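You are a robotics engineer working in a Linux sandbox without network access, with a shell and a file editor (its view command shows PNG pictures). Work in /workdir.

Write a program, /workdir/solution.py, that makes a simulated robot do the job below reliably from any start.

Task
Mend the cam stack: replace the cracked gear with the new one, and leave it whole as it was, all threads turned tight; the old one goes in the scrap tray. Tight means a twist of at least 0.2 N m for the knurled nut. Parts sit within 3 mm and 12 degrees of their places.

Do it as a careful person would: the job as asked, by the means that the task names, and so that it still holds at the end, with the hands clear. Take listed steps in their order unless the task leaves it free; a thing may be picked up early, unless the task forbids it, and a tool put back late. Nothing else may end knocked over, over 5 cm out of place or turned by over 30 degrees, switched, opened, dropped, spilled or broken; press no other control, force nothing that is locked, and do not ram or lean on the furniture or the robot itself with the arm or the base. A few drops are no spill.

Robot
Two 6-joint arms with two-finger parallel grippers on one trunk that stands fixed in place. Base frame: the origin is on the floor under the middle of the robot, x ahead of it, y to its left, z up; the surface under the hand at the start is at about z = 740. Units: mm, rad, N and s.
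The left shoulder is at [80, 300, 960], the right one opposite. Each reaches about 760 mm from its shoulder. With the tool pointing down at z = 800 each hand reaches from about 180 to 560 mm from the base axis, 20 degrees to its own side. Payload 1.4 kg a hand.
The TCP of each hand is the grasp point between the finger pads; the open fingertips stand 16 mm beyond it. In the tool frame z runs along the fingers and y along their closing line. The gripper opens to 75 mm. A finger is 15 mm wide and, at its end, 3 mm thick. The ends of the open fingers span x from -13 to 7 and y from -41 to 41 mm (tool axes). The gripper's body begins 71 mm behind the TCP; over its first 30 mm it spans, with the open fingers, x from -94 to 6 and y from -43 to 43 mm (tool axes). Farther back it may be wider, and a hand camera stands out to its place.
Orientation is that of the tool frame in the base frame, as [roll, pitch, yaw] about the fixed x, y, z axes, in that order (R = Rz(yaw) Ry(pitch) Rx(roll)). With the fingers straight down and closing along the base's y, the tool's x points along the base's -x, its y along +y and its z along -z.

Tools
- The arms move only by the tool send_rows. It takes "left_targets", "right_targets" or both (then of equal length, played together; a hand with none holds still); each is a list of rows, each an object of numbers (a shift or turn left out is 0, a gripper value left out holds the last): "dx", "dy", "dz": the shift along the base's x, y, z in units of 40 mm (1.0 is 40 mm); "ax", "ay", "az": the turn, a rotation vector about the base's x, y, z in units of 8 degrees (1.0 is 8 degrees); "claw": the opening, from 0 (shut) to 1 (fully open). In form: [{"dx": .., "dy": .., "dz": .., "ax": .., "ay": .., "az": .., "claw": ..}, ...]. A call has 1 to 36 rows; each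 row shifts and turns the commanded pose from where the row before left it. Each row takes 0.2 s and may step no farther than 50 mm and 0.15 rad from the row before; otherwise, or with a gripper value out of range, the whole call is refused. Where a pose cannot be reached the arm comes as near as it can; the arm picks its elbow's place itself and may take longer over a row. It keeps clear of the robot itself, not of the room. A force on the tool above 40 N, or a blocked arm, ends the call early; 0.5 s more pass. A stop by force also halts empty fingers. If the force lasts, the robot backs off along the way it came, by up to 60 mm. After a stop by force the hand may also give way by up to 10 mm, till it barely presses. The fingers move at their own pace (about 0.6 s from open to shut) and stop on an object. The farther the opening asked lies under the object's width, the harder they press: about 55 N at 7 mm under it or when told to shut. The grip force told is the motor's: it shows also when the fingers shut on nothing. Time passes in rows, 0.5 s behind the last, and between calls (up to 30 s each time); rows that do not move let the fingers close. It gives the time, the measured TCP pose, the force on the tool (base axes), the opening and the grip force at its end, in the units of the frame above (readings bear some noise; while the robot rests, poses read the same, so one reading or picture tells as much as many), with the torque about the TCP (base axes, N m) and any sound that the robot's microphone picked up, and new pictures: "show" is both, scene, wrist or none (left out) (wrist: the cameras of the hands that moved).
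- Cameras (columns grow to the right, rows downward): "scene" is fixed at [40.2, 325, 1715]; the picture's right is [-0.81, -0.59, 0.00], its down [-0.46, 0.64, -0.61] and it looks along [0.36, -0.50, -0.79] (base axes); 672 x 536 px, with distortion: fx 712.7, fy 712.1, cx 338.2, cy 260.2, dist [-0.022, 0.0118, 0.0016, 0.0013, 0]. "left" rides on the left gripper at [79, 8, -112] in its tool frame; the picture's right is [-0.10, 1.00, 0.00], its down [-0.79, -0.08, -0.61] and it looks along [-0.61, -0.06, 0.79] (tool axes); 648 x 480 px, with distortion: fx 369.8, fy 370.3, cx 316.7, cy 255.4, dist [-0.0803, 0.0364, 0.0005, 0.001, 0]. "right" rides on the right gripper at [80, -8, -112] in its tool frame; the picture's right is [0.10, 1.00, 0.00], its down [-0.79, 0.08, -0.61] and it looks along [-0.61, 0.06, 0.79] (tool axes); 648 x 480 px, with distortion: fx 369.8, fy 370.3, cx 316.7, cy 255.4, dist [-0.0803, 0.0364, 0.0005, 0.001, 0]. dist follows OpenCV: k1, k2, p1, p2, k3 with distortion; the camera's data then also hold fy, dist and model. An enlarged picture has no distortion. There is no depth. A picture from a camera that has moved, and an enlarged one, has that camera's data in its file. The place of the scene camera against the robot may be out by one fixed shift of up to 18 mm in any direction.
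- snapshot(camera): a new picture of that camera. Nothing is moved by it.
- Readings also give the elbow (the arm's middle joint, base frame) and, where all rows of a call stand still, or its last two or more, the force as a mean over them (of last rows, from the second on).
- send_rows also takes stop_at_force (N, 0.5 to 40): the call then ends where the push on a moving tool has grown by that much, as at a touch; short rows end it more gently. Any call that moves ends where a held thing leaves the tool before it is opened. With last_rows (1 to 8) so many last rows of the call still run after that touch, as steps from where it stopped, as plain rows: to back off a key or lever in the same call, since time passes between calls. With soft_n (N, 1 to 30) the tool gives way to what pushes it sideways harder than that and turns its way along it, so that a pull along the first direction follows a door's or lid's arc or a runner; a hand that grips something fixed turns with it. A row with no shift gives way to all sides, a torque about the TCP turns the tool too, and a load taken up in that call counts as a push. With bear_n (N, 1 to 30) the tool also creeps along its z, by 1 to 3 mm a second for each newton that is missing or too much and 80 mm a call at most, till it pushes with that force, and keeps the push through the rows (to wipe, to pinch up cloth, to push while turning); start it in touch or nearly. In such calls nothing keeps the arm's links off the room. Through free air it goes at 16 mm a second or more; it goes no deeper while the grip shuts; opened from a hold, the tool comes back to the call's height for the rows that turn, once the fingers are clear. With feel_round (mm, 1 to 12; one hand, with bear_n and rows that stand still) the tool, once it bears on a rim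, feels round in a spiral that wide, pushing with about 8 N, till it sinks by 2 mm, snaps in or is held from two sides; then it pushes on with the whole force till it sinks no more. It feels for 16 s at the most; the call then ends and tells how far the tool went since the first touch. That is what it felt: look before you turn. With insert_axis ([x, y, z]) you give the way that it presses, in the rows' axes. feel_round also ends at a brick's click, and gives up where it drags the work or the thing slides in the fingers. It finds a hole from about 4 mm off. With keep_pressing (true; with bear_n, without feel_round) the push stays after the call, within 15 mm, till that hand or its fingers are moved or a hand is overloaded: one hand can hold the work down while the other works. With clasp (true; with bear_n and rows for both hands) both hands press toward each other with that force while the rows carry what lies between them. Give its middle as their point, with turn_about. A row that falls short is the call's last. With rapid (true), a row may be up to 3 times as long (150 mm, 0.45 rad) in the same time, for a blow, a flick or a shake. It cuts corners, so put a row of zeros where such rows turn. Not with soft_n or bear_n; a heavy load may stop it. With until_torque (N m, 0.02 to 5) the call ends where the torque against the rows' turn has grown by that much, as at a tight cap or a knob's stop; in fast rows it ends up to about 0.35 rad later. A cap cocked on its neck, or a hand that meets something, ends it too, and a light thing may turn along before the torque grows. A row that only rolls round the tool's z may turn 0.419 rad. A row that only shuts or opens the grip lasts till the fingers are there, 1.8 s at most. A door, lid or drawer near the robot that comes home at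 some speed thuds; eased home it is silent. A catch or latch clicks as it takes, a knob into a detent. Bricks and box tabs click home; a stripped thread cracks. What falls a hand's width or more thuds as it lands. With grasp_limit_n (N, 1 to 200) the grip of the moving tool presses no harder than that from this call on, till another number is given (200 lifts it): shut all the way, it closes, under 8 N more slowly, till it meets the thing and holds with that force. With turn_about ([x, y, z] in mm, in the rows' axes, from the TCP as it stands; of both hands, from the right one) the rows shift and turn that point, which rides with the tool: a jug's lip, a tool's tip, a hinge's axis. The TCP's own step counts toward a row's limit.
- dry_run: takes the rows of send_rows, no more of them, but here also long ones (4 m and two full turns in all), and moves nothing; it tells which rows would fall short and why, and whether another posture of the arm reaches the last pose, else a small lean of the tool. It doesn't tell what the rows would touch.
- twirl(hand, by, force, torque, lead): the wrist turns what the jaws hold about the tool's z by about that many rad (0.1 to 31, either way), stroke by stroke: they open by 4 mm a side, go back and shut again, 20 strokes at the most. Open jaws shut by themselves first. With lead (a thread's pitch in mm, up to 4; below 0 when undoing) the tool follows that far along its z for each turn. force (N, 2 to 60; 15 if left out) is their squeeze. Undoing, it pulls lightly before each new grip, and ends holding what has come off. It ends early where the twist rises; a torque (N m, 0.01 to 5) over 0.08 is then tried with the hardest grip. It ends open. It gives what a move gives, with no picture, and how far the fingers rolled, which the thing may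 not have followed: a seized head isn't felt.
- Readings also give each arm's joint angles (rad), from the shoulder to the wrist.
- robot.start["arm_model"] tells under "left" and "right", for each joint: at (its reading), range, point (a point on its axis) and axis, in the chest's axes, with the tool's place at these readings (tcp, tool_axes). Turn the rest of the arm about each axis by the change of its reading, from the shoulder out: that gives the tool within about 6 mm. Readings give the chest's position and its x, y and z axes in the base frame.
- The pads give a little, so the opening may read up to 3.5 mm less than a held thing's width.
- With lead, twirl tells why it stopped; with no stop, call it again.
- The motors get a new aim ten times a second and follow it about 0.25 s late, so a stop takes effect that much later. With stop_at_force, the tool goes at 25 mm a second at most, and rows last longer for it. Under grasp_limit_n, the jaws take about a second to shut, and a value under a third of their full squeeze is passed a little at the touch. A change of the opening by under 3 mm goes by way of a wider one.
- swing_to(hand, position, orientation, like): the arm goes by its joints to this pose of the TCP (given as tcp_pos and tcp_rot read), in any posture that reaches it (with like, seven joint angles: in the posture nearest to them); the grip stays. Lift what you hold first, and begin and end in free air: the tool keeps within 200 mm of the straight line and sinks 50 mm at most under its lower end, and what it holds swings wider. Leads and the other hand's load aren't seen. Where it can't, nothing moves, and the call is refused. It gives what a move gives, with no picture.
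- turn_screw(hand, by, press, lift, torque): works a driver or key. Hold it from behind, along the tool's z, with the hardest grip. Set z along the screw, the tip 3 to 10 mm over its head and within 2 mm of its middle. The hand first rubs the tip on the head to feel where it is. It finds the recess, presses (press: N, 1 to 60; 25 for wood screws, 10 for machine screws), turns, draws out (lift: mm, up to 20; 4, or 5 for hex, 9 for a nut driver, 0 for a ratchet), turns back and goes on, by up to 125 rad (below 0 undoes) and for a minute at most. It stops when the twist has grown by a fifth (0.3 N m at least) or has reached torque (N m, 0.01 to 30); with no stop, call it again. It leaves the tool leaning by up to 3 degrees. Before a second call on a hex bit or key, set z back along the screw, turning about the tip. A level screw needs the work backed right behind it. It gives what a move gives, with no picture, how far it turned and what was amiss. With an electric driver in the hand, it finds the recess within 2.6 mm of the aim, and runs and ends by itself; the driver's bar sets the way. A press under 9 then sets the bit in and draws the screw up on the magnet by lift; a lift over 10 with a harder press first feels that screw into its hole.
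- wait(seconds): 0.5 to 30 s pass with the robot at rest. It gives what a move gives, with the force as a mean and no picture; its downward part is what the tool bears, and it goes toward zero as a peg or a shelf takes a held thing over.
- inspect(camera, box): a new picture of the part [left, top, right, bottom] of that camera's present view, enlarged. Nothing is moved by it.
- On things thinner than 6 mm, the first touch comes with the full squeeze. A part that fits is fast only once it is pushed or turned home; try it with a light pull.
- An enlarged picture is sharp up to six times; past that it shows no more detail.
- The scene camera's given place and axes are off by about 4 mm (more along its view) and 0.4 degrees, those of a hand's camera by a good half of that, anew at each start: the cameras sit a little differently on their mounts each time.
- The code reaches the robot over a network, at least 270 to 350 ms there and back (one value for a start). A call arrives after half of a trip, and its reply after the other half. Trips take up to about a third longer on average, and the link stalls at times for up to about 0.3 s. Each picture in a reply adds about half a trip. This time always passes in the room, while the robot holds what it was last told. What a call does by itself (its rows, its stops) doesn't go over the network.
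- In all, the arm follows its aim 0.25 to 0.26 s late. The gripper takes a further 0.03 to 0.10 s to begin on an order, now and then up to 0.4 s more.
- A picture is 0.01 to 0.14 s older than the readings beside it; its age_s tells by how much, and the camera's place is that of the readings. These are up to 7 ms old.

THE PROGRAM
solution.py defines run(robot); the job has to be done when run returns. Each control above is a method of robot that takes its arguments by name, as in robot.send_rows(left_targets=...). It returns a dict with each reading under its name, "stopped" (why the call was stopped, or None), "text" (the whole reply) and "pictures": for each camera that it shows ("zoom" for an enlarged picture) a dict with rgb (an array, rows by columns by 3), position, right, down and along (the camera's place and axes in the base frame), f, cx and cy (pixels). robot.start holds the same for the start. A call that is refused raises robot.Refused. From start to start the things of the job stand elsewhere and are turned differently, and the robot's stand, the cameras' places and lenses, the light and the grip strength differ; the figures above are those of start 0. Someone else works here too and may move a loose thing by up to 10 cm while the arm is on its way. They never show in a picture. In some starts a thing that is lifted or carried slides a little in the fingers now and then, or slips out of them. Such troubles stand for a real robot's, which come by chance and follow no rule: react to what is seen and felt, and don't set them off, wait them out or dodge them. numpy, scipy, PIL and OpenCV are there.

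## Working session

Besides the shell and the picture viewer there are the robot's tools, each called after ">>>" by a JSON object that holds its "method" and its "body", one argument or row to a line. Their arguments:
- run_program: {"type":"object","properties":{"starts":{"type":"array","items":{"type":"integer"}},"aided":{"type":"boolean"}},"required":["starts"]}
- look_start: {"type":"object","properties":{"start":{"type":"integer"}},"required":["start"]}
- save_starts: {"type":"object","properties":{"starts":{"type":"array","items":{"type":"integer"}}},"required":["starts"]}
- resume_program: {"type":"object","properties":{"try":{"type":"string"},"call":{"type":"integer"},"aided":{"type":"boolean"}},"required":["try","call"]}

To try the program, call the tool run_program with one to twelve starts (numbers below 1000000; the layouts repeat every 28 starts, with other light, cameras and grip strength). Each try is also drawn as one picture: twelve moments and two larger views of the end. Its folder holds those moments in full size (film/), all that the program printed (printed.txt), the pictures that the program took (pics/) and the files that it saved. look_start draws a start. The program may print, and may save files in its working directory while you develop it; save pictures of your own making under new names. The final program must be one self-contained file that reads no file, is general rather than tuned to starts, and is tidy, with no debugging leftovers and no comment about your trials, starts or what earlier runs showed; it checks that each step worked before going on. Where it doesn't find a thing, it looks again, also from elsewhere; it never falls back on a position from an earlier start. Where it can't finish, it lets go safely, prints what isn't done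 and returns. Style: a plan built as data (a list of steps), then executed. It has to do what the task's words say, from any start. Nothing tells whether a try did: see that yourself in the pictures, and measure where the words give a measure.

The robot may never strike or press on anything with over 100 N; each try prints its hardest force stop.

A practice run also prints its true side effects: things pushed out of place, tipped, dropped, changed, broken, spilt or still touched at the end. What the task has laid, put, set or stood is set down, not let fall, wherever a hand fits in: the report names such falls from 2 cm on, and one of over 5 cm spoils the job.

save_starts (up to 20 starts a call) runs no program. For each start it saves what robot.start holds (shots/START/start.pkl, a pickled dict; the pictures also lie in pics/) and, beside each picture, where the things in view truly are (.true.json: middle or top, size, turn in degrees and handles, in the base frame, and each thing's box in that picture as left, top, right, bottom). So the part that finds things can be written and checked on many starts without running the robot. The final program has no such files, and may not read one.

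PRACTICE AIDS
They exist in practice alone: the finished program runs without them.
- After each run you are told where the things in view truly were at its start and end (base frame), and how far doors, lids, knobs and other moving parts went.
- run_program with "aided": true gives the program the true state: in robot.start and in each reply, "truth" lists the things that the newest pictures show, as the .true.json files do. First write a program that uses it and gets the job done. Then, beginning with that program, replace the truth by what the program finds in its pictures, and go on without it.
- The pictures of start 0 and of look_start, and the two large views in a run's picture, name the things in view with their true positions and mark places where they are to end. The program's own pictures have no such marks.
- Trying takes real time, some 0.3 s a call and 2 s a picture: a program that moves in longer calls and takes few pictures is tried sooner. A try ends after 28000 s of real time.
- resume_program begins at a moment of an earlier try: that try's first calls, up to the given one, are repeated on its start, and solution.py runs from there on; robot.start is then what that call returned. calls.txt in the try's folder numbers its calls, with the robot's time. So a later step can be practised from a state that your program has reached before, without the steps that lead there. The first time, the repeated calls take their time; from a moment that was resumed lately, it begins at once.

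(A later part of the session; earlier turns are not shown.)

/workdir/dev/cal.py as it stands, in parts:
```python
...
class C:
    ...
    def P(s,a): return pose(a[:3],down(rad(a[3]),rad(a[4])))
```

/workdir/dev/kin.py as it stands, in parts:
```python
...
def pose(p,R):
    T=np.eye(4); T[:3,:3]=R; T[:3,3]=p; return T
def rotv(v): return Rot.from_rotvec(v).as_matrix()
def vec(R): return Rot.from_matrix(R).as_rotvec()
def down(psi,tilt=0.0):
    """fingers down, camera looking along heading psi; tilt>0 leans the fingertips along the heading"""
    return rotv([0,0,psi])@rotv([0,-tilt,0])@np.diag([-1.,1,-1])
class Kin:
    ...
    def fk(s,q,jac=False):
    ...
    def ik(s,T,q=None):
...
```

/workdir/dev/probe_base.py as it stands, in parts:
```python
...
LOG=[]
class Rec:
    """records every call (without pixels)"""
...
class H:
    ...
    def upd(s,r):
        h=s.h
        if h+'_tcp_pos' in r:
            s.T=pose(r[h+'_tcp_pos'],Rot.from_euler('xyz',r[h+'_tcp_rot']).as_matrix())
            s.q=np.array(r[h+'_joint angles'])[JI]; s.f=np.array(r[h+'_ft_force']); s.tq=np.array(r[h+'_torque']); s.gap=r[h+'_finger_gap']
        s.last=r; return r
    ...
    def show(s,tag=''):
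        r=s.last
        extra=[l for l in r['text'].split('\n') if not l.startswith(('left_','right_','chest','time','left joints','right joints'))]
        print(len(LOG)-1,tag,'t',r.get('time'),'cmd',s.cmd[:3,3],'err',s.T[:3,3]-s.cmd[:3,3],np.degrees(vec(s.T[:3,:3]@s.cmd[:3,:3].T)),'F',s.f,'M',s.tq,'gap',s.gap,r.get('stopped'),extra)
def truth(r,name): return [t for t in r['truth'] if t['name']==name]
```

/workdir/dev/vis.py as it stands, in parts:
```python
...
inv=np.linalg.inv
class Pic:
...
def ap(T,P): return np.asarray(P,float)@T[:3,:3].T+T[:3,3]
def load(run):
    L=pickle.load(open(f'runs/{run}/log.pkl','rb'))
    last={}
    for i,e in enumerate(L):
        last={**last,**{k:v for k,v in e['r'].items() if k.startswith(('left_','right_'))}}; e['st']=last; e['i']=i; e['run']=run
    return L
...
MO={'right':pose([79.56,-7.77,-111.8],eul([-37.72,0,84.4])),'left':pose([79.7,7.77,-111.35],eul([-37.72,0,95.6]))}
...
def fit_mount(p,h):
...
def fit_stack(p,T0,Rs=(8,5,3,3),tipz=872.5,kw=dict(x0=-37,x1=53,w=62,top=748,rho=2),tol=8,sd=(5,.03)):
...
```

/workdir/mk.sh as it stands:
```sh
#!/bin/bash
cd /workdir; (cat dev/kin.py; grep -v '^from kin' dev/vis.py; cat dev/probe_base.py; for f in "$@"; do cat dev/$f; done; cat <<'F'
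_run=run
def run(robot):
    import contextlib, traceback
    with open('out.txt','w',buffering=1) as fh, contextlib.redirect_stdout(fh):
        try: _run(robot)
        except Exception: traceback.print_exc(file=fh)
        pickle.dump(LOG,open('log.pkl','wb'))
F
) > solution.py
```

View /workdir/tmp/m.png

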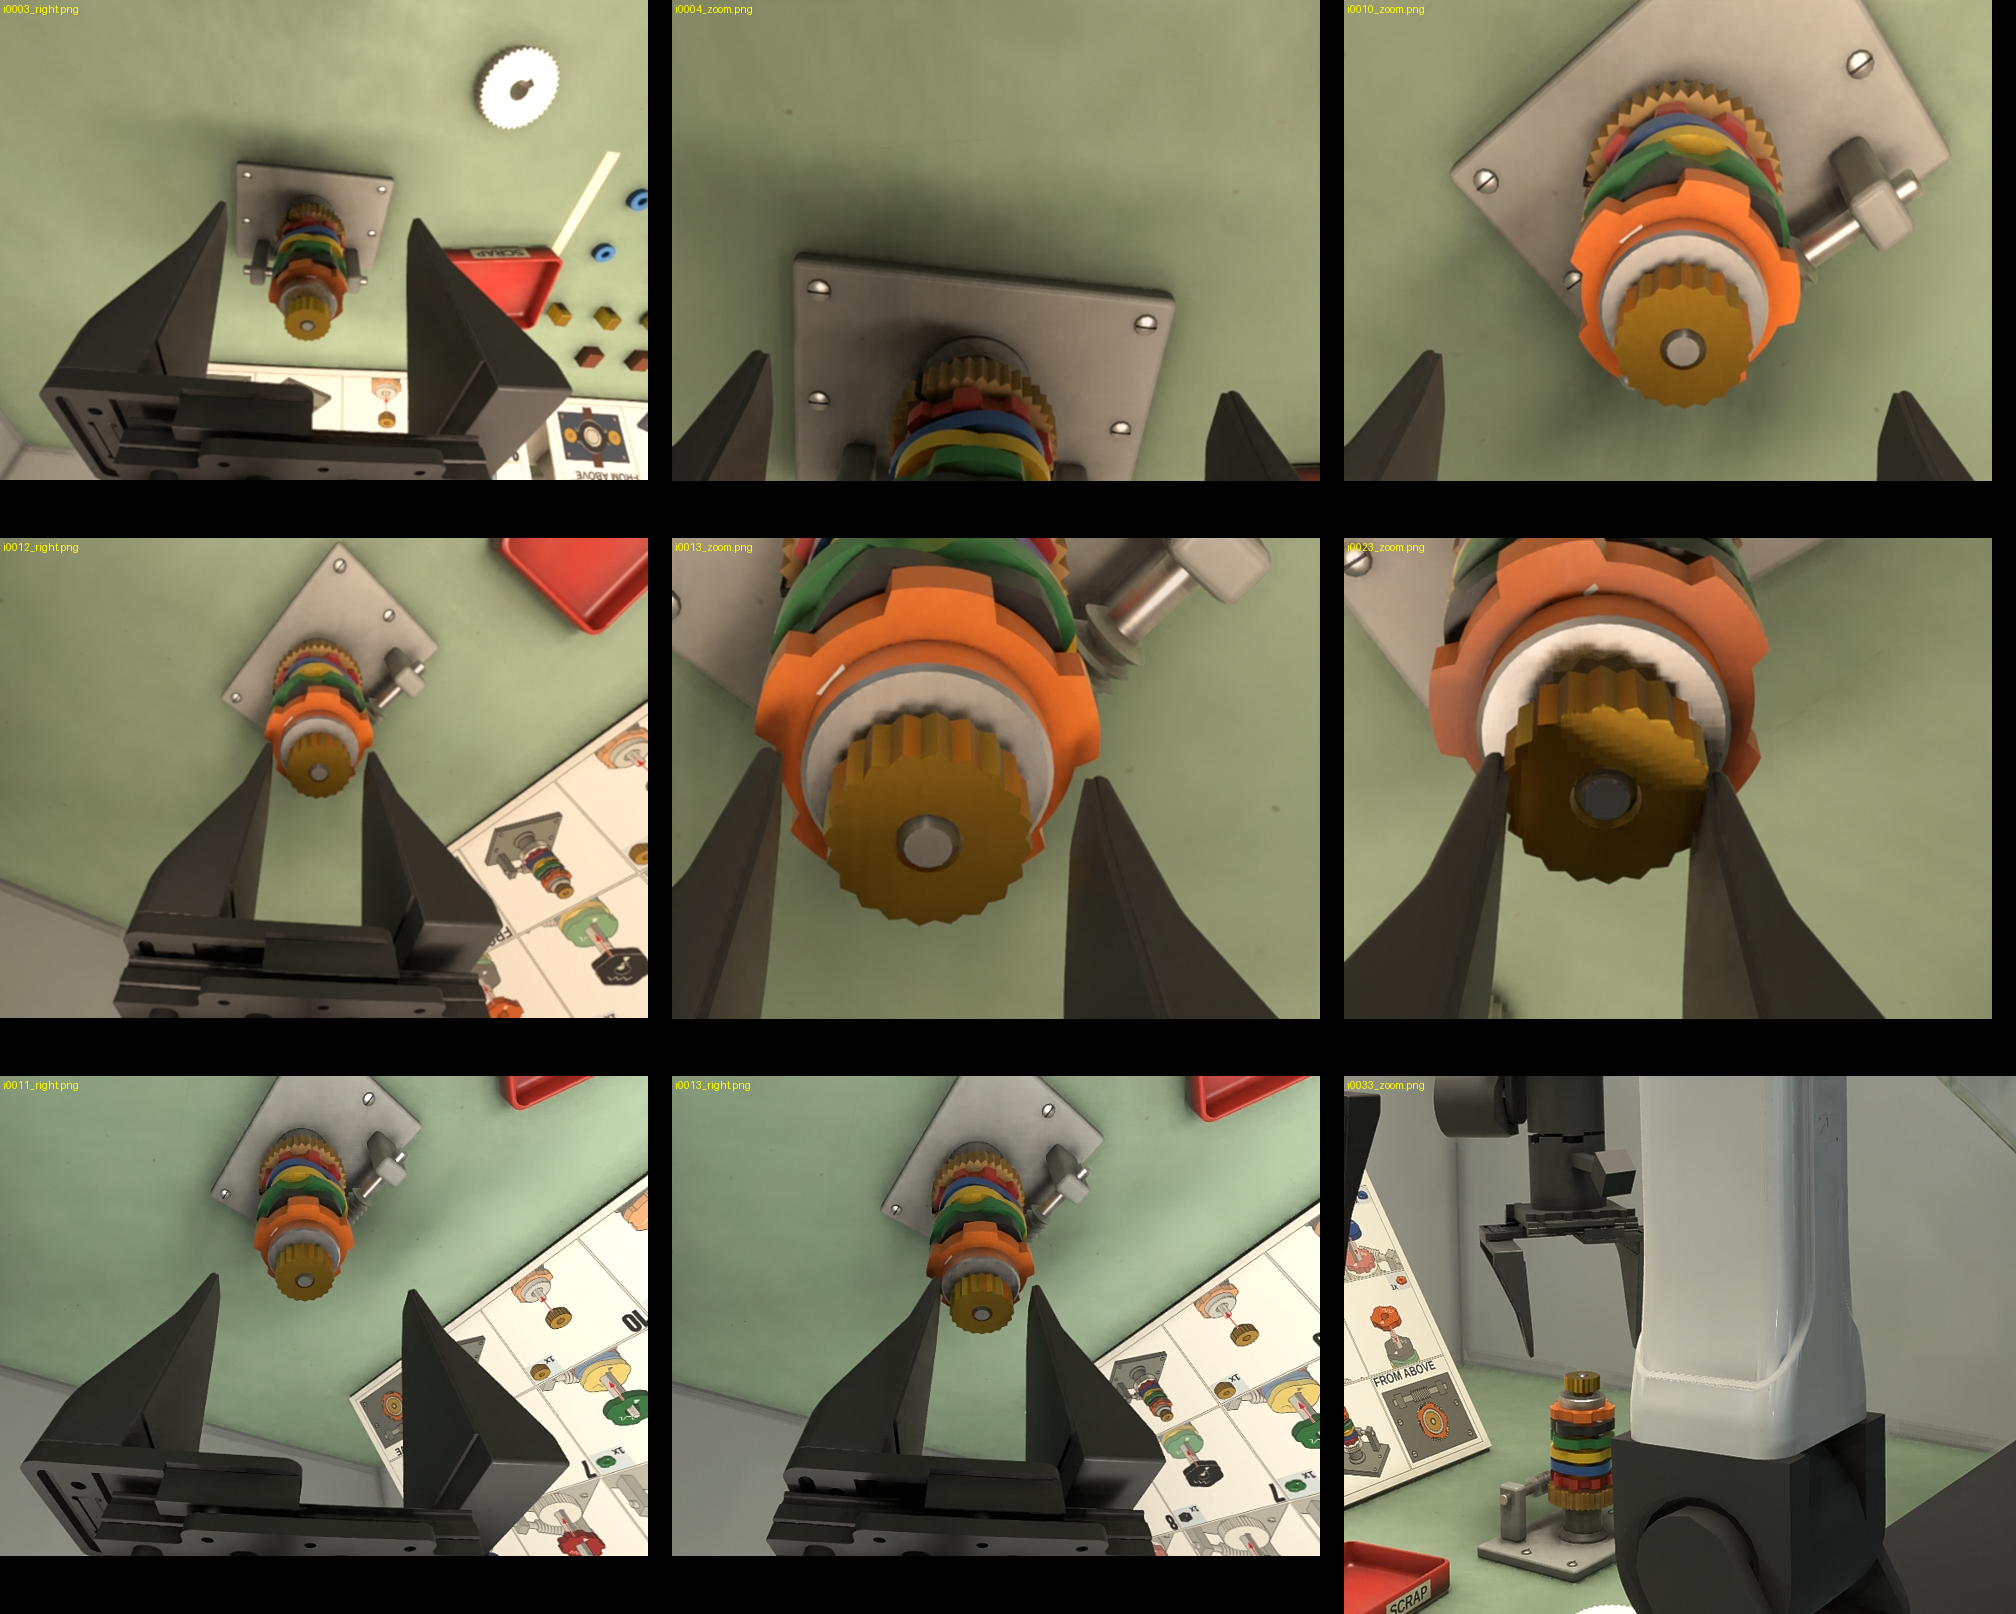

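```bash
cd /workdir && cat t2.py; ls tmp; python3 - <<'E'
import pickle
d=pickle.load(open('shots/0/start.pkl','rb'))
print(d.keys()); print(d['arm_model']['right']); print(d['text'][:1500])
E
```

```text
import sys; sys.path.insert(0,'dev')
from vis import *
for run,x0 in [('004_start10',[0,-.005,0,.03,0,0]),('004_start2',[0,0,0,-.012,0,0]),('004_start5',[0,0,0,-.075,0,0])]:
    L=load(run); c=np.array([t for t in L[0]['r']['truth'] if t['name']=='cracked gear'][0]['centre'])*[1,1,0]
    K=Kin(L[0]['r'],'right'); M=fit_mount(pic(L[0],'right'),'right'); print(run,M[:3,3]-MO['right'][:3,3])
    V=[]
    for e in L[1:33:2]:
        p=pic(e); q,_=K.ik(p.T@inv(MO['right']),np.array(e['st']['right_joint angles'])[JI]); V.append(dict(p=p,q=q,e=e))
    def cam(v,x):
        F,J=K.fk(v['q'],True); sag=np.zeros(6); sag[1:3]=x[12:14]*(abs(J[2,1:3])-np.array([400,300]))/400*.01
        return pose(-c,np.eye(3))@K.fk(v['q']+x[:6]+sag)@M@pose([0,0,0],rotv(x[6:9]))@pose(x[9:12],np.eye(3))
    x=np.zeros(14); sd=np.r_[[.03]*6,[.003]*3,[.4]*3,2,2]
    for rnd in range(3):
        W=[]
        for v in V:
            T,H,n,tip=fit_stack(v['p'],cam(v,x),Rs=(22,12,8,5,3,3) if rnd==0 else (8,5,3,3),tol=25 if rnd==0 else 6)
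            if n>70 and (tip or rnd): v.update(T=T,n=n,tip=tip,H=H,S=np.linalg.cholesky(inv(inv(H)+np.diag([.3]*3+[.002]*3)**2)).T); W.append(v)
        def dev(v,x):
            D=cam(v,x)@inv(v['T']); return np.r_[ap(D,[0,0,872])-[0,0,872],vec(D[:3,:3])]
        x,H,r=gn(lambda x:np.concatenate([v['S']@dev(v,x) for v in W]+[x/sd]),14,sd*.001,6*len(W),2,x=x)
    print('dq',np.degrees(x[:6]),'mount',np.degrees(x[6:9]),x[9:12],'sag',x[12:14]); print('sd',np.degrees(np.sqrt(np.diag(inv(H))))[:6])
    for v in W:
        y=dev(v,x); s=np.sqrt(np.diag(inv(v['H']))); print('  ',v['e']['i'],v['n'],v['tip'],y[:3],np.degrees(y[3:]),np.degrees(v['q']).round(),'sd',s[:3].round(1),np.degrees(s[3:]).round(1))
m.png
obs.pkl
sc0.png
sc12.png
sc18.png
sc24.png
sc6.png
dict_keys(['stopped', 'text', 'time', 'left_tcp_pos', 'left_tcp_rot', 'left_ft_force', 'left_torque', 'left_finger_gap', 'left_grip_force', 'left_joint angles', 'left_elbow', 'right_tcp_pos', 'right_tcp_rot', 'right_ft_force', 'right_torque', 'right_finger_gap', 'right_grip_force', 'right_joint angles', 'right_elbow', 'chest position', 'chest axes', 'pictures', 'arm_model'])
{'at': [0.37978, 0.01396, 0.0, 1.60186, 1.52071, 1.56678, 0.37909], 'range': [[-2.58309, 3.01942], [-1.53589, 2.05949], [0.0, 0.0], [0.03491, 3.05433], [-1.53589, 1.53589], [0.03491, 3.10669], [-2.05949, 2.05949]], 'point': [[60.0, -300.0, -40.9], [78.6, -292.6, 0.0], [78.6, -292.6, 0.0], [82.0, -291.2, 264.0], [311.8, -199.5, 312.9], [348.9, -184.7, 239.1], [312.3, -199.1, 203.6]], 'axis': [[0.0, 0.0, 1.0], [-0.3707, 0.9287, 0.0], [0.0, 0.0, 0.0], [-0.3707, 0.9287, 0.0], [-0.3707, 0.9287, 0.0], [-0.9287, -0.3707, -0.0049], [0.0031, 0.0056, -1.0]], 'slides': [False, False, False, False, False, False, False], 'tcp': [268.7, -198.4, 72.4], 'tool_axes':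 [[-1.0, -0.0007, -0.0031], [-0.0007, 1.0, 0.0056], [0.0031, 0.0056, -1.0]]}
time: 0.0
left_tcp_pos: [306.2, 300.1, 1031.6]
left_tcp_rot: [3.137, 0.002, 3.135]
left_ft_force: [0.6, -0.1, -0.6]
left_torque: [-0.01, -0.01, 0.01]
left_finger_gap: 74.7
left_grip_force: 0.0
left_joint angles: [0.003, 0.086, 0.0, 1.531, 1.524, 1.576, -0.003]
left_elbow: [104.2, 297.3, 1223.4]
right_tcp_pos: [268.8, -198.3, 1032.3]
right_tcp_rot: [3.136, 0.004, -3.141]
right_ft_force: [0.0, 0.4, -0.7]
right_torque: [-0.03, 0.01, 0.0]
right_finger_gap: 74.8
right_grip_force: 0.0
right_joint angles: [0.38, 0.014, 0.0, 1.602, 1.52, 1.567, 0.379]
right_elbow: [82.1, -292.1, 1224.8]
chest position: [0.3, 0.0, 960.1]
chest axes: [[1.0, 0.0, 0.0], [0.0, 1.0, 0.0], [0.0, 0.0, 1.0]]
```

```bash
cd /workdir && time python3 t2.py
```

```text
004_start10 [ 0.68 -1.38  1.48]
dq [-0.38  1.57 -1.92  2.29  0.31 -0.93] mount [ 0.22  0.12 -0.07] [ 0.28  0.69 -0.21] sag [-2.39  4.48]
sd [0.04 0.08 0.16 0.12 0.05 0.14]
   1 146 True [-0.59  2.75  0.22] [0.08 0.17 0.21] [26. 25. 84. 70. 90. 26.] sd [0.3 0.2 0.2] [0.1 0.1 0.1]
   3 135 True [ 0.11  0.52 -0.19] [-0.04  0.02 -0.18] [24. 32. 81. 67. 90. 25.] sd [0.3 0.1 0.2] [0.1 0.1 0.1]
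   5 142 True [-0.61 -0.33 -0.24] [-0.01 -0.03 -0.09] [23. 40. 69. 71. 90. 23.] sd [0.2 0.1 0.2] [0.1 0.1 0.1]
   7 137 True [-0.2   0.31  0.29] [-0.02 -0.29 -0.12] [20. 38. 73. 70. 90. 50.] sd [0.2 0.1 0.2] [0.1 0.1 0.1]
   9 127 True [-0.26 -0.67 -0.51] [ 0.02 -0.02 -0.14] [18. 43. 62. 75. 90. 63.] sd [0.1 0.1 0.2] [0.1 0.1 0.1]
   11 121 True [ 1.16 -0.27  0.1 ] [ 0.   -0.04 -0.05] [17. 38. 72. 71. 90. 97.] sd [0.1 0.2 0.2] [0.1 0.1 0.1]
   13 126 True [-0.31 -0.05  0.42] [ 0.09 -0.01  0.23] [ 28.  43.  61.  77.  90. -72.] sd [0.1 0.2 0.3] [0.1 0.1 0.1]
   15 119 True [ 0.2  -2.26  0.24] [ 0.14 -0.21  0.08] [ 23.  33.  80.  67.  90. -38.] sd [0.2 0.3 0.4] [0.1 0.1 0.2]
   17 105 False [ 0.61 -1.28  0.21] [ 0.23 -0.07  0.2 ] [19. 30. 94. 56. 90. -1.] sd [0.7 0.9 1.1] [0.5 0.5 0.3]
   19 92 False [ 0.05  4.58 -0.54] [-0.08 -0.34  0.05] [25. 34. 95. 51. 90. 25.] sd [0.6 0.8 0.2] [0.3 0.3 0.2]
   21 75 False [ 1.49  4.1  -0.15] [ 0.05 -0.23  0.08] [ 28.  23. 111.  33.  97.  27.] sd [0.6 0.6 0.2] [0.2 0.3 0.2]
   23 105 False [-1.39  1.31 -0.75] [ 0.08 -0.37 -0.17] [23. 45. 75. 73. 84. 23.] sd [0.7 0.8 0.3] [0.3 0.3 0.2]
   25 126 False [0.24 5.06 1.85] [0.44 0.53 0.17] [30. 40. 79. 62. 90. 80.] sd [0.6 0.6 0.7] [0.4 0.4 0.2]
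   27 131 False [-0.63  5.26  2.29] [-0.02  0.2  -0.05] [34. 36. 70. 73. 99. 83.] sd [1.  0.7 0.8] [0.4 0.6 0.3]
   29 141 True [-0.57  0.11  0.06] [ 0.04 -0.09 -0.05] [20. 36. 72. 71. 90. 51.] sd [0.2 0.1 0.2] [0.1 0.1 0.1]
   31 127 True [-0.37 -0.77 -0.32] [-0.01 -0.02 -0.11] [18. 44. 60. 75. 90. 62.] sd [0.1 0.1 0.2] [0.1 0.1 0.1]
004_start2 [ 1.31 -0.42 -1.4 ]
dq [ 0.17 -0.09  0.42 -0.38  0.63 -0.3 ] mount [0.16 0.08 0.05] [0.02 0.35 0.23] sag [-0.27  3.68]
sd [0.05 0.11 0.17 0.14 0.08 0.14]
   1 141 True [-0.05 -0.34 -0.12] [ 0.14  0.03 -0.09] [33. 31. 76. 73. 90. 32.] sd [0.3 0.2 0.2] [0.1 0.1 0.1]
   3 138 True [-0.31 -0.07  0.32] [ 0.09 -0.11 -0.1 ] [30. 38. 72. 70. 90. 30.] sd [0.3 0.1 0.2] [0.1 0.1 0.1]
   5 142 True [-0.05 -0.65  0.2 ] [0.11 0.03 0.02] [29. 45. 59. 75. 90. 28.] sd [0.2 0.1 0.2] [0.1 0.1 0.1]
   7 143 True [-0.09  0.14  0.86] [-0.08 -0.22 -0.04] [26. 42. 65. 73. 90. 56.] sd [0.2 0.1 0.2] [0.1 0.1 0.1]
   9 131 True [ 0.48  0.05 -0.33] [-0.12  0.06 -0.05] [24. 49. 51. 79. 90. 68.] sd [0.1 0.1 0.2] [0.1 0.1 0.1]
   11 124 True [ 0.6   1.16 -0.44] [-0.3   0.2   0.11] [ 23.  42.  65.  74.  90. 103.] sd [0.1 0.2 0.2] [0.1 0.1 0.1]
   13 140 True [-0.63  1.37  0.47] [-0.    0.07  0.22] [25. 58. 34. 87. 90. 33.] sd [0.2 0.1 0.2] [0.  0.1 0.1]
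   15 143 True [ 0.28 -0.67 -0.18] [-0.   -0.2  -0.08] [20. 32. 83. 65. 90. 66.] sd [0.2 0.1 0.2] [0.  0.1 0.1]
   17 84 False [ 0.06 -0.1   0.06] [ 0.22 -0.05  0.07] [ 20.  22. 108.  50.  90. 106.] sd [1.5 2.2 1.7] [0.6 0.9 0.4]
   19 88 False [-0.64  0.96 -0.4 ] [ 0.23 -0.08  0.25] [ 23.  22. 110.  48.  90. 117.] sd [1.2 3.2 1.4] [1.  0.7 0.3]
   21 90 False [-0.86  1.99  0.6 ] [ 0.02 -0.11  0.25] [ 24.  20. 115.  41.  92. 118.] sd [1.2 3.2 1.6] [0.9 0.8 0.4]
   31 71 False [-1.39 -0.82 -0.2 ] [-0.09 -0.46  0.02] [ 12.  47.  69.  88.  82. 105.] sd [2.  2.1 0.6] [0.9 0.8 0.2]
004_start5 [-1.18  1.44  2.22]
dq [ 1.18 -2.65  3.56 -4.55  1.36  0.55] mount [-0.    0.02 -0.06] [ 0.18 -0.22 -0.17] sag [ 5.53 -1.11]
sd [0.05 0.1  0.16 0.15 0.08 0.15]
   1 145 True [-0.49 -0.68  0.2 ] [0.16 0.28 0.2 ] [32. 32. 75. 73. 90. 32.] sd [0.3 0.2 0.2] [0.1 0.1 0.1]
   3 129 True [ 0.61 -1.06 -0.3 ] [ 0.1   0.4  -0.09] [31. 38. 71. 71. 90. 30.] sd [0.3 0.1 0.2] [0.1 0.1 0.1]
   5 142 True [ 2.24 -0.24  0.38] [-0.05  0.73 -0.07] [29. 46. 58. 76. 90. 29.] sd [0.2 0.1 0.2] [0.1 0.1 0.1]
   7 142 True [1.84 0.28 0.02] [-0.07  0.54 -0.07] [26. 43. 65. 73. 90. 56.] sd [0.2 0.1 0.2] [0.1 0.1 0.1]
   9 131 True [ 3.97  1.73 -0.53] [-0.29  0.87 -0.19] [24. 49. 51. 79. 90. 68.] sd [0.2 0.1 0.2] [0.1 0.1 0.1]
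   11 126 True [ 3.11  1.91 -1.91] [-0.45  1.03 -0.03] [ 23.  42.  64.  74.  90. 103.] sd [0.1 0.2 0.3] [0.1 0.1 0.1]
   13 141 False [5.01 3.97 1.52] [0.19 0.95 0.18] [26. 59. 33. 88. 90. 32.] sd [0.8 2.1 0.2] [0.9 0.4 0.1]
   15 142 True [1.63 0.3  1.43] [ 0.25 -0.01 -0.14] [20. 32. 85. 64. 90. 66.] sd [0.2 0.1 0.1] [0.  0.1 0.1]
   17 82 False [ 0.54 -0.17  0.91] [0.24 0.31 0.08] [ 20.  22. 108.  50.  90. 106.] sd [1.5 2.2 1.8] [0.6 0.9 0.4]
   19 91 True [-0.84  0.23 -0.31] [-0.16 -0.16  0.29] [ 23.  23. 109.  48.  90. 117.] sd [0.4 0.2 0.3] [0.  0.1 0.2]
   21 89 True [-0.74 -0.2  -0.42] [-0.11 -0.38  0.38] [ 24.  20. 115.  41.  92. 117.] sd [0.4 0.2 0.3] [0.  0.1 0.2]
   23 71 False [ 2.49 -4.76 -6.37] [-0.78  1.18 -0.21] [ 20.  42.  79.  83.  82. 111.] sd [1.6 3.3 1.4] [1.3 0.7 0.2]
   29 72 False [ 1.23  3.21 11.49] [-0.32  0.53 -0.09] [ 14.  45.  73.  87.  84. 100.] sd [1.1 2.8 1.5] [1.4 0.5 0.1]
   31 74 False [-1.37  2.94  2.13] [-0.71 -0.67  0.13] [ 12.  49.  68.  88.  81. 107.] sd [1.7 1.8 0.5] [0.8 0.7 0.2]
real	0m13.531s
user	0m13.467s
sys	0m0.268s
```

```bash
cd /workdir && cat > dev/arm0.py <<'E'
rad=np.radians
QREF=rad([25,40,70,70,90,30])
def basis(q,s):
    d=q-QREF; d[5]=np.sin(d[5]); c=d*d; c[5]=1-np.cos(q[5]-QREF[5])
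    return np.hstack([np.eye(6),np.diag(d),np.diag(c),np.diag(s),np.eye(6)])
SD=np.r_[[.03,.03,.04,.04,.02,.02],[.02]*5+[.01],[.015]*5+[.01],[.002,.001,.001,.001,.002,.002],[.002]*6,[5,5,.5],[.4]*3,[.003]*3]
class C:
    """calibrated right arm for probing"""
    def __init__(s,robot,state=None):
        s.rb=Rec(robot); s.R=H(s.rb,'right')
        if state is None:
            s.c=np.array(truth(robot.start,'cracked gear')[0]['centre'])*[1,1,0]
            s.M0=fit_mount(Pic(robot.start['pictures']['right']),'right'); s.am={'arm_model':robot.start['arm_model']}
            s.x=np.zeros(39); s.x[18]=-.004; s.P=np.diag(SD**2); s.s=np.zeros(6)
        else:
            s.c,s.M0,s.x,s.P,s.s,s.R.cmd=[np.array(state[k]) for k in('c','M0','x','P','s','cmd')]; s.am=state['am']
        s.K=Kin(s.am,'right'); s.q=s.K.ik(s.R.T,s.R.q)[0]; s.qp=s.q.copy(); s.bias=np.zeros(3)
    def state(s,name=''): 
        r=lambda a:np.array(a).tolist()
        print(name,len(LOG)-1,dict(c=r(s.c),M0=r(s.M0),x=r(s.x),P=r(s.P),s=r(s.s),am=s.am,cmd=r(s.R.cmd)),file=open('state.txt','a'))
    def true(s,x=None):
        x=s.x if x is None else x
        T=s.K.fk(s.q+basis(s.q,s.s)@x[:30]); T[:3,3]+=x[30:33]-s.c; return T
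    def cam(s,x=None):
        x=s.x if x is None else x
        return s.true(x)@s.M0@pose(x[33:36],rotv(x[36:39]))
    def moved(s,q):
        s.s=np.clip(s.s+(q-s.q)/.004,-1,1); k=np.exp(-np.linalg.norm(q-s.q)/.5); s.q=q
        s.x[24:30]*=k; s.P[24:30]*=k; s.P[:,24:30]*=k; s.P[24:30,24:30]+=np.eye(6)*(1-k*k)*.002**2
    def read(s,T):
        T=T.copy(); T[:3,3]+=s.c-s.x[30:33]+s.bias; q,e=s.K.ik(T,s.qp)
        if e>.5: print('UNREACHABLE',T[:3,3],e)
        s.qp=q; q=q-basis(q,s.s)@s.x[:30]; return s.K.fk(q),q
    def look(s,first=False,keep=True,**kw):
        r=s.rb.snapshot(camera='right'); p=Pic(r['pictures']['right']); s.truth=r.get('truth')
        s.moved(s.K.ik(p.T@inv(MO['right']),s.q)[0])
        if first: kw=dict(Rs=(22,12,8,5,3,3),tol=25)
        T0=s.cam(); c=[0,0,872]; before=s.true()[:3,3]
        def dev(T): D=T@inv(T0); return np.r_[ap(D,c)-c,vec(D[:3,:3])]
        J=np.array([dev(s.cam(s.x+np.eye(39)[k]*SD[k]*.01))/(SD[k]*.01) for k in range(39)]).T
        T,Hm,n,tip=fit_stack(p,T0,**kw)
        if keep and n>25:
            Rm=inv(Hm)*2+np.diag([.2]*3+[.001]*3)**2; S=J@s.P@J.T+Rm; y=dev(T); d=y@np.linalg.solve(S,y)
            if d>16: S=S*d/16
            G=s.P@J.T@inv(S); s.x=s.x+G@y; s.P=s.P-G@J@s.P
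        else: d=-1
        Tt=s.true()
        print('   look',len(LOG)-1,'true',Tt[:3,3],np.degrees(Rot.from_matrix(Tt[:3,:3]@np.diag([-1.,1,-1])).as_euler('xyz')),n,tip,'moved',Tt[:3,3]-before,'d',round(d,1))
        return p
    def send(s,way,tag='',**kw):
        rows=[]; cur=s.R.cmd; qs=[]
        for T,claw in way:
            if T is None: rows.append({} if claw is None else dict(claw=claw)); continue
            T,q=s.read(T); qs.append(q); dp=T[:3,3]-cur[:3,3]; dr=vec(T[:3,:3]@cur[:3,:3].T); cur=T
            n=int(max(1,np.ceil(np.linalg.norm(dp)/48),np.ceil(np.linalg.norm(dr)/(.44 if kw.get('rapid') else .148))))
            row=dict(zip(('dx','dy','dz','ax','ay','az'),[float(x) for x in np.r_[dp/40,np.degrees(dr)/8]/n]))
            if claw is not None: row['claw']=claw
            rows+=[row]*n
        for i in range(0,len(rows),36):
            r=s.R.upd(s.rb.send_rows(right_targets=rows[i:i+36],**kw))
            if r['stopped']: break
        s.R.cmd=cur; cut=r['stopped'] or 'out of reach' in r['text']
        if not cut:
            for q in qs[:-2]: s.moved(q)
        s.moved(s.K.ik(s.R.T,s.R.q)[0])
        s.R.show(tag+' true %s'%s.true()[:3,3])
        if cut: s.R.cmd=s.R.T.copy(); s.__dict__.pop('at',None)
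        return r
    def go(s,p,psi,tilt=0,step=25,rstep=7,claw=None,hold=1,**kw):
        if not hasattr(s,'at'):
            T=s.true(); e=Rot.from_matrix(T[:3,:3]@np.diag([-1.,1,-1])).as_euler('xyz',degrees=True); s.at=np.r_[T[:3,3],e[2],-e[1]]
        a=s.at; b=np.r_[p,psi,tilt]; n=int(max(1,np.ceil(np.linalg.norm((b-a)[:3])/step),np.ceil(np.linalg.norm((b-a)[3:])/rstep)))
        way=[(s.Pz(a+(b-a)*k/n),claw) for k in range(1,n+1)]+[(None,None)]*hold; s.at=b
        return s.send(way,**kw)
    def Pz(s,a): return pose(a[:3],down(rad(a[3]),rad(a[4])))
    def settle(s,p,psi,tilt,n=3,tol=.7,**kw):
        for k in range(n):
            s.look(**kw); e=np.array(p)-s.true()[:3,3]
            if np.linalg.norm(e[:2])<tol and abs(e[2])<2*tol: break
            lag=s.R.cmd[:3,3]-s.R.T[:3,3]; s.bias=lag+.5*e; s.go(p,psi,tilt)
E
cat > dev/p4.py <<'E'
def run(robot):
    A=C(robot); rb=A.rb
    A.go([-80,0,930],0,0); A.look(first=True)
    for p,psi,t in (([-25,25,900],-45,0),([-10,-25,905],70,5),([0,0,905],110,8),([-30,0,900],10,5),([0,0,900],-60,8)):
        A.go(p,psi,t); A.look()
    z=877.5; A.go([0,0,z],-60,8,claw=.5,step=8); A.settle([0,0,z],-60,8); A.state()
    A.bias[:]=0
    for k in range(30):
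        def arc(a,b,z0,z1,n): return [(A.Pz([0,0,zz,ps,8]),None) for ps,zz in zip(np.linspace(a,b,n+1)[1:],np.linspace(z0,z1,n+1)[1:])]
        t0=time.time()
        r=A.send([(None,0)]+arc(-60,120,z,z+.6,23 if k<2 else 10)+[(None,None)],'turn',grasp_limit_n=30 if k==0 else 15,rapid=k>=2); print('grip',A.R.last['right_grip_force'],time.time()-t0)
        if r['stopped']: break
        if k>1:
            r=A.send([(A.Pz([0,0,z+4,120,8]),None),(A.Pz([0,0,z+8,120,8]),None),(None,None)],'pull')
            nut=truth(rb.inspect(camera='right',box=[240,140,440,290]),'knurled nut'); print(nut)
            if nut[0]['centre'][2]-865>z-877.5+3.1: break
        t0=time.time()
        A.send([(A.Pz([0,0,z,120,8]),.5),(None,.5)]+arc(120,-60,z,z,9)+[(None,None)],'back',rapid=True); print(time.time()-t0)
        A.look(keep=False); nut=truth({'truth':A.truth},'knurled nut'); print(nut)
        z=877.5+nut[0]['centre'][2]-865
    A.state()
    A.go([0,0,915],120,8,step=5); A.state(); rb.snapshot(camera='right'); rb.inspect(camera='right',box=[240,140,440,290])
E
./mk.sh arm0.py p4.py && python3 -c "import solution"
```

```text
(no output)
```

>>> {"method": "run_program", "body": {
  "starts": [5,10],
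  "aided": true
}}

```text
start 5: the program ran to its end; ended at 169 s after 79 calls; force stops 0; side effects: cs nut is still touched; picture: runs/007_start5/film.png
truly, at the start (base frame, mm): new gear middle [316.0, 49.0, 748.0], turned 124.0 degrees; pattern cam middle [464.0, -80.0, 795.0], turned -90.0 degrees; pattern cam middle [464.0, -81.0, 805.0], turned -90.0 degrees; pattern cam middle [464.0, -80.0, 815.0], turned -90.0 degrees; pattern cam middle [464.0, -80.0, 825.0], turned -90.0 degrees; pattern cam middle [464.0, -80.0, 835.0], turned -90.0 degrees; pattern cam middle [464.0, -81.0, 845.0], turned -90.0 degrees; pressure plate middle [464.0, -80.0, 854.0], turned -90.0 degrees; knurled nut middle [464.0, -80.0, 865.0], turned -90.0 degrees; cracked gear middle [464.0, -80.0, 782.0], turned -90.0 degrees; scrap top [532.0, 90.0, 744.0], turned -116.0 degrees; top end bell middle [449.0, 300.0, 764.0], turned -90.0 degrees; thick washer middle [419.0, 193.0, 744.0], turned -90.0 degrees; thick washer middle [474.0, 193.0, 744.0], turned -90.0 degrees; thumb nut middle [549.0, 300.0, 747.0], turned -90.0 degrees; brush cartridge middle [549.0, 240.0, 750.0], turned -90.0 degrees
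truly, at the end (base frame, mm): new gear middle [316.0, 49.0, 748.0], turned 124.0 degrees; pattern cam middle [464.0, -80.0, 795.0], turned -89.0 degrees; pattern cam middle [464.0, -82.0, 805.0], turned -89.0 degrees; pattern cam middle [464.0, -80.0, 815.0], turned -89.0 degrees; pattern cam middle [464.0, -80.0, 825.0], turned -89.0 degrees; pattern cam middle [464.0, -80.0, 835.0], turned -89.0 degrees; pattern cam middle [464.0, -81.0, 845.0], turned -89.0 degrees; pressure plate middle [464.0, -80.0, 854.0], turned -88.0 degrees; knurled nut middle [466.0, -78.0, 897.0], turned 63.0 degrees; cracked gear middle [464.0, -80.0, 782.0], turned -89.0 degrees; scrap top [532.0, 90.0, 744.0], turned -116.0 degrees; scrap tray middle [532.0, 90.0, 751.0], turned -116.0 degrees; top end bell middle [449.0, 300.0, 764.0], turned -90.0 degrees; thick washer middle [474.0, 193.0, 744.0], turned -90.0 degrees; brush cartridge middle [549.0, 185.0, 750.0], turned -90.0 degrees; cam stack leaflet middle [785.0, -91.0, 873.0], turned -86.0 degrees

start 10: the program ran to its end; ended at 62 s after 29 calls; force stops 0; side effects: cs nut is still touched; picture: runs/007_start10/film.png
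truly, at the start (base frame, mm): new gear middle [349.0, -2.0, 748.0], turned -137.0 degrees; pattern cam middle [464.0, -130.0, 795.0], turned -90.0 degrees; pattern cam middle [464.0, -131.0, 805.0], turned -90.0 degrees; pattern cam middle [464.0, -130.0, 815.0], turned -90.0 degrees; pattern cam middle [464.0, -130.0, 825.0], turned -90.0 degrees; pattern cam middle [464.0, -130.0, 835.0], turned -90.0 degrees; pattern cam middle [464.0, -131.0, 845.0], turned -90.0 degrees; pressure plate middle [464.0, -130.0, 854.0], turned -90.0 degrees; knurled nut middle [464.0, -130.0, 865.0], turned -90.0 degrees; cracked gear middle [464.0, -130.0, 782.0], turned -90.0 degrees; scrap top [526.0, 47.0, 744.0], turned -82.0 degrees; top end bell middle [449.0, 250.0, 764.0], turned -90.0 degrees; thick washer middle [419.0, 143.0, 744.0], turned -90.0 degrees; thick washer middle [474.0, 143.0, 744.0], turned -90.0 degrees; thumb nut middle [549.0, 310.0, 747.0], turned -90.0 degrees; thumb nut middle [549.0, 250.0, 747.0], turned -90.0 degrees
truly, at the end (base frame, mm): new gear middle [349.0, -2.0, 748.0], turned -137.0 degrees; pattern cam middle [464.0, -130.0, 795.0], turned -89.0 degrees; pattern cam middle [464.0, -132.0, 805.0], turned -89.0 degrees; pattern cam middle [464.0, -130.0, 815.0], turned -89.0 degrees; pattern cam middle [464.0, -130.0, 825.0], turned -81.0 degrees; pattern cam middle [464.0, -130.0, 835.0], turned -81.0 degrees; pattern cam middle [464.0, -131.0, 845.0], turned -81.0 degrees; pressure plate middle [464.0, -130.0, 854.0], turned -84.0 degrees; knurled nut middle [464.0, -130.0, 866.0], turned 56.0 degrees; cracked gear middle [464.0, -130.0, 782.0], turned -89.0 degrees; scrap top [526.0, 47.0, 744.0], turned -82.0 degrees; scrap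 tray middle [526.0, 47.0, 751.0], turned -82.0 degrees; cam stack leaflet middle [764.0, -67.0, 873.0], turned -87.0 degrees; thick washer middle [474.0, 143.0, 744.0], turned -90.0 degrees; top end bell middle [449.0, 250.0, 764.0], turned -90.0 degrees; brush cartridge middle [549.0, 135.0, 750.0], turned -90.0 degrees
```

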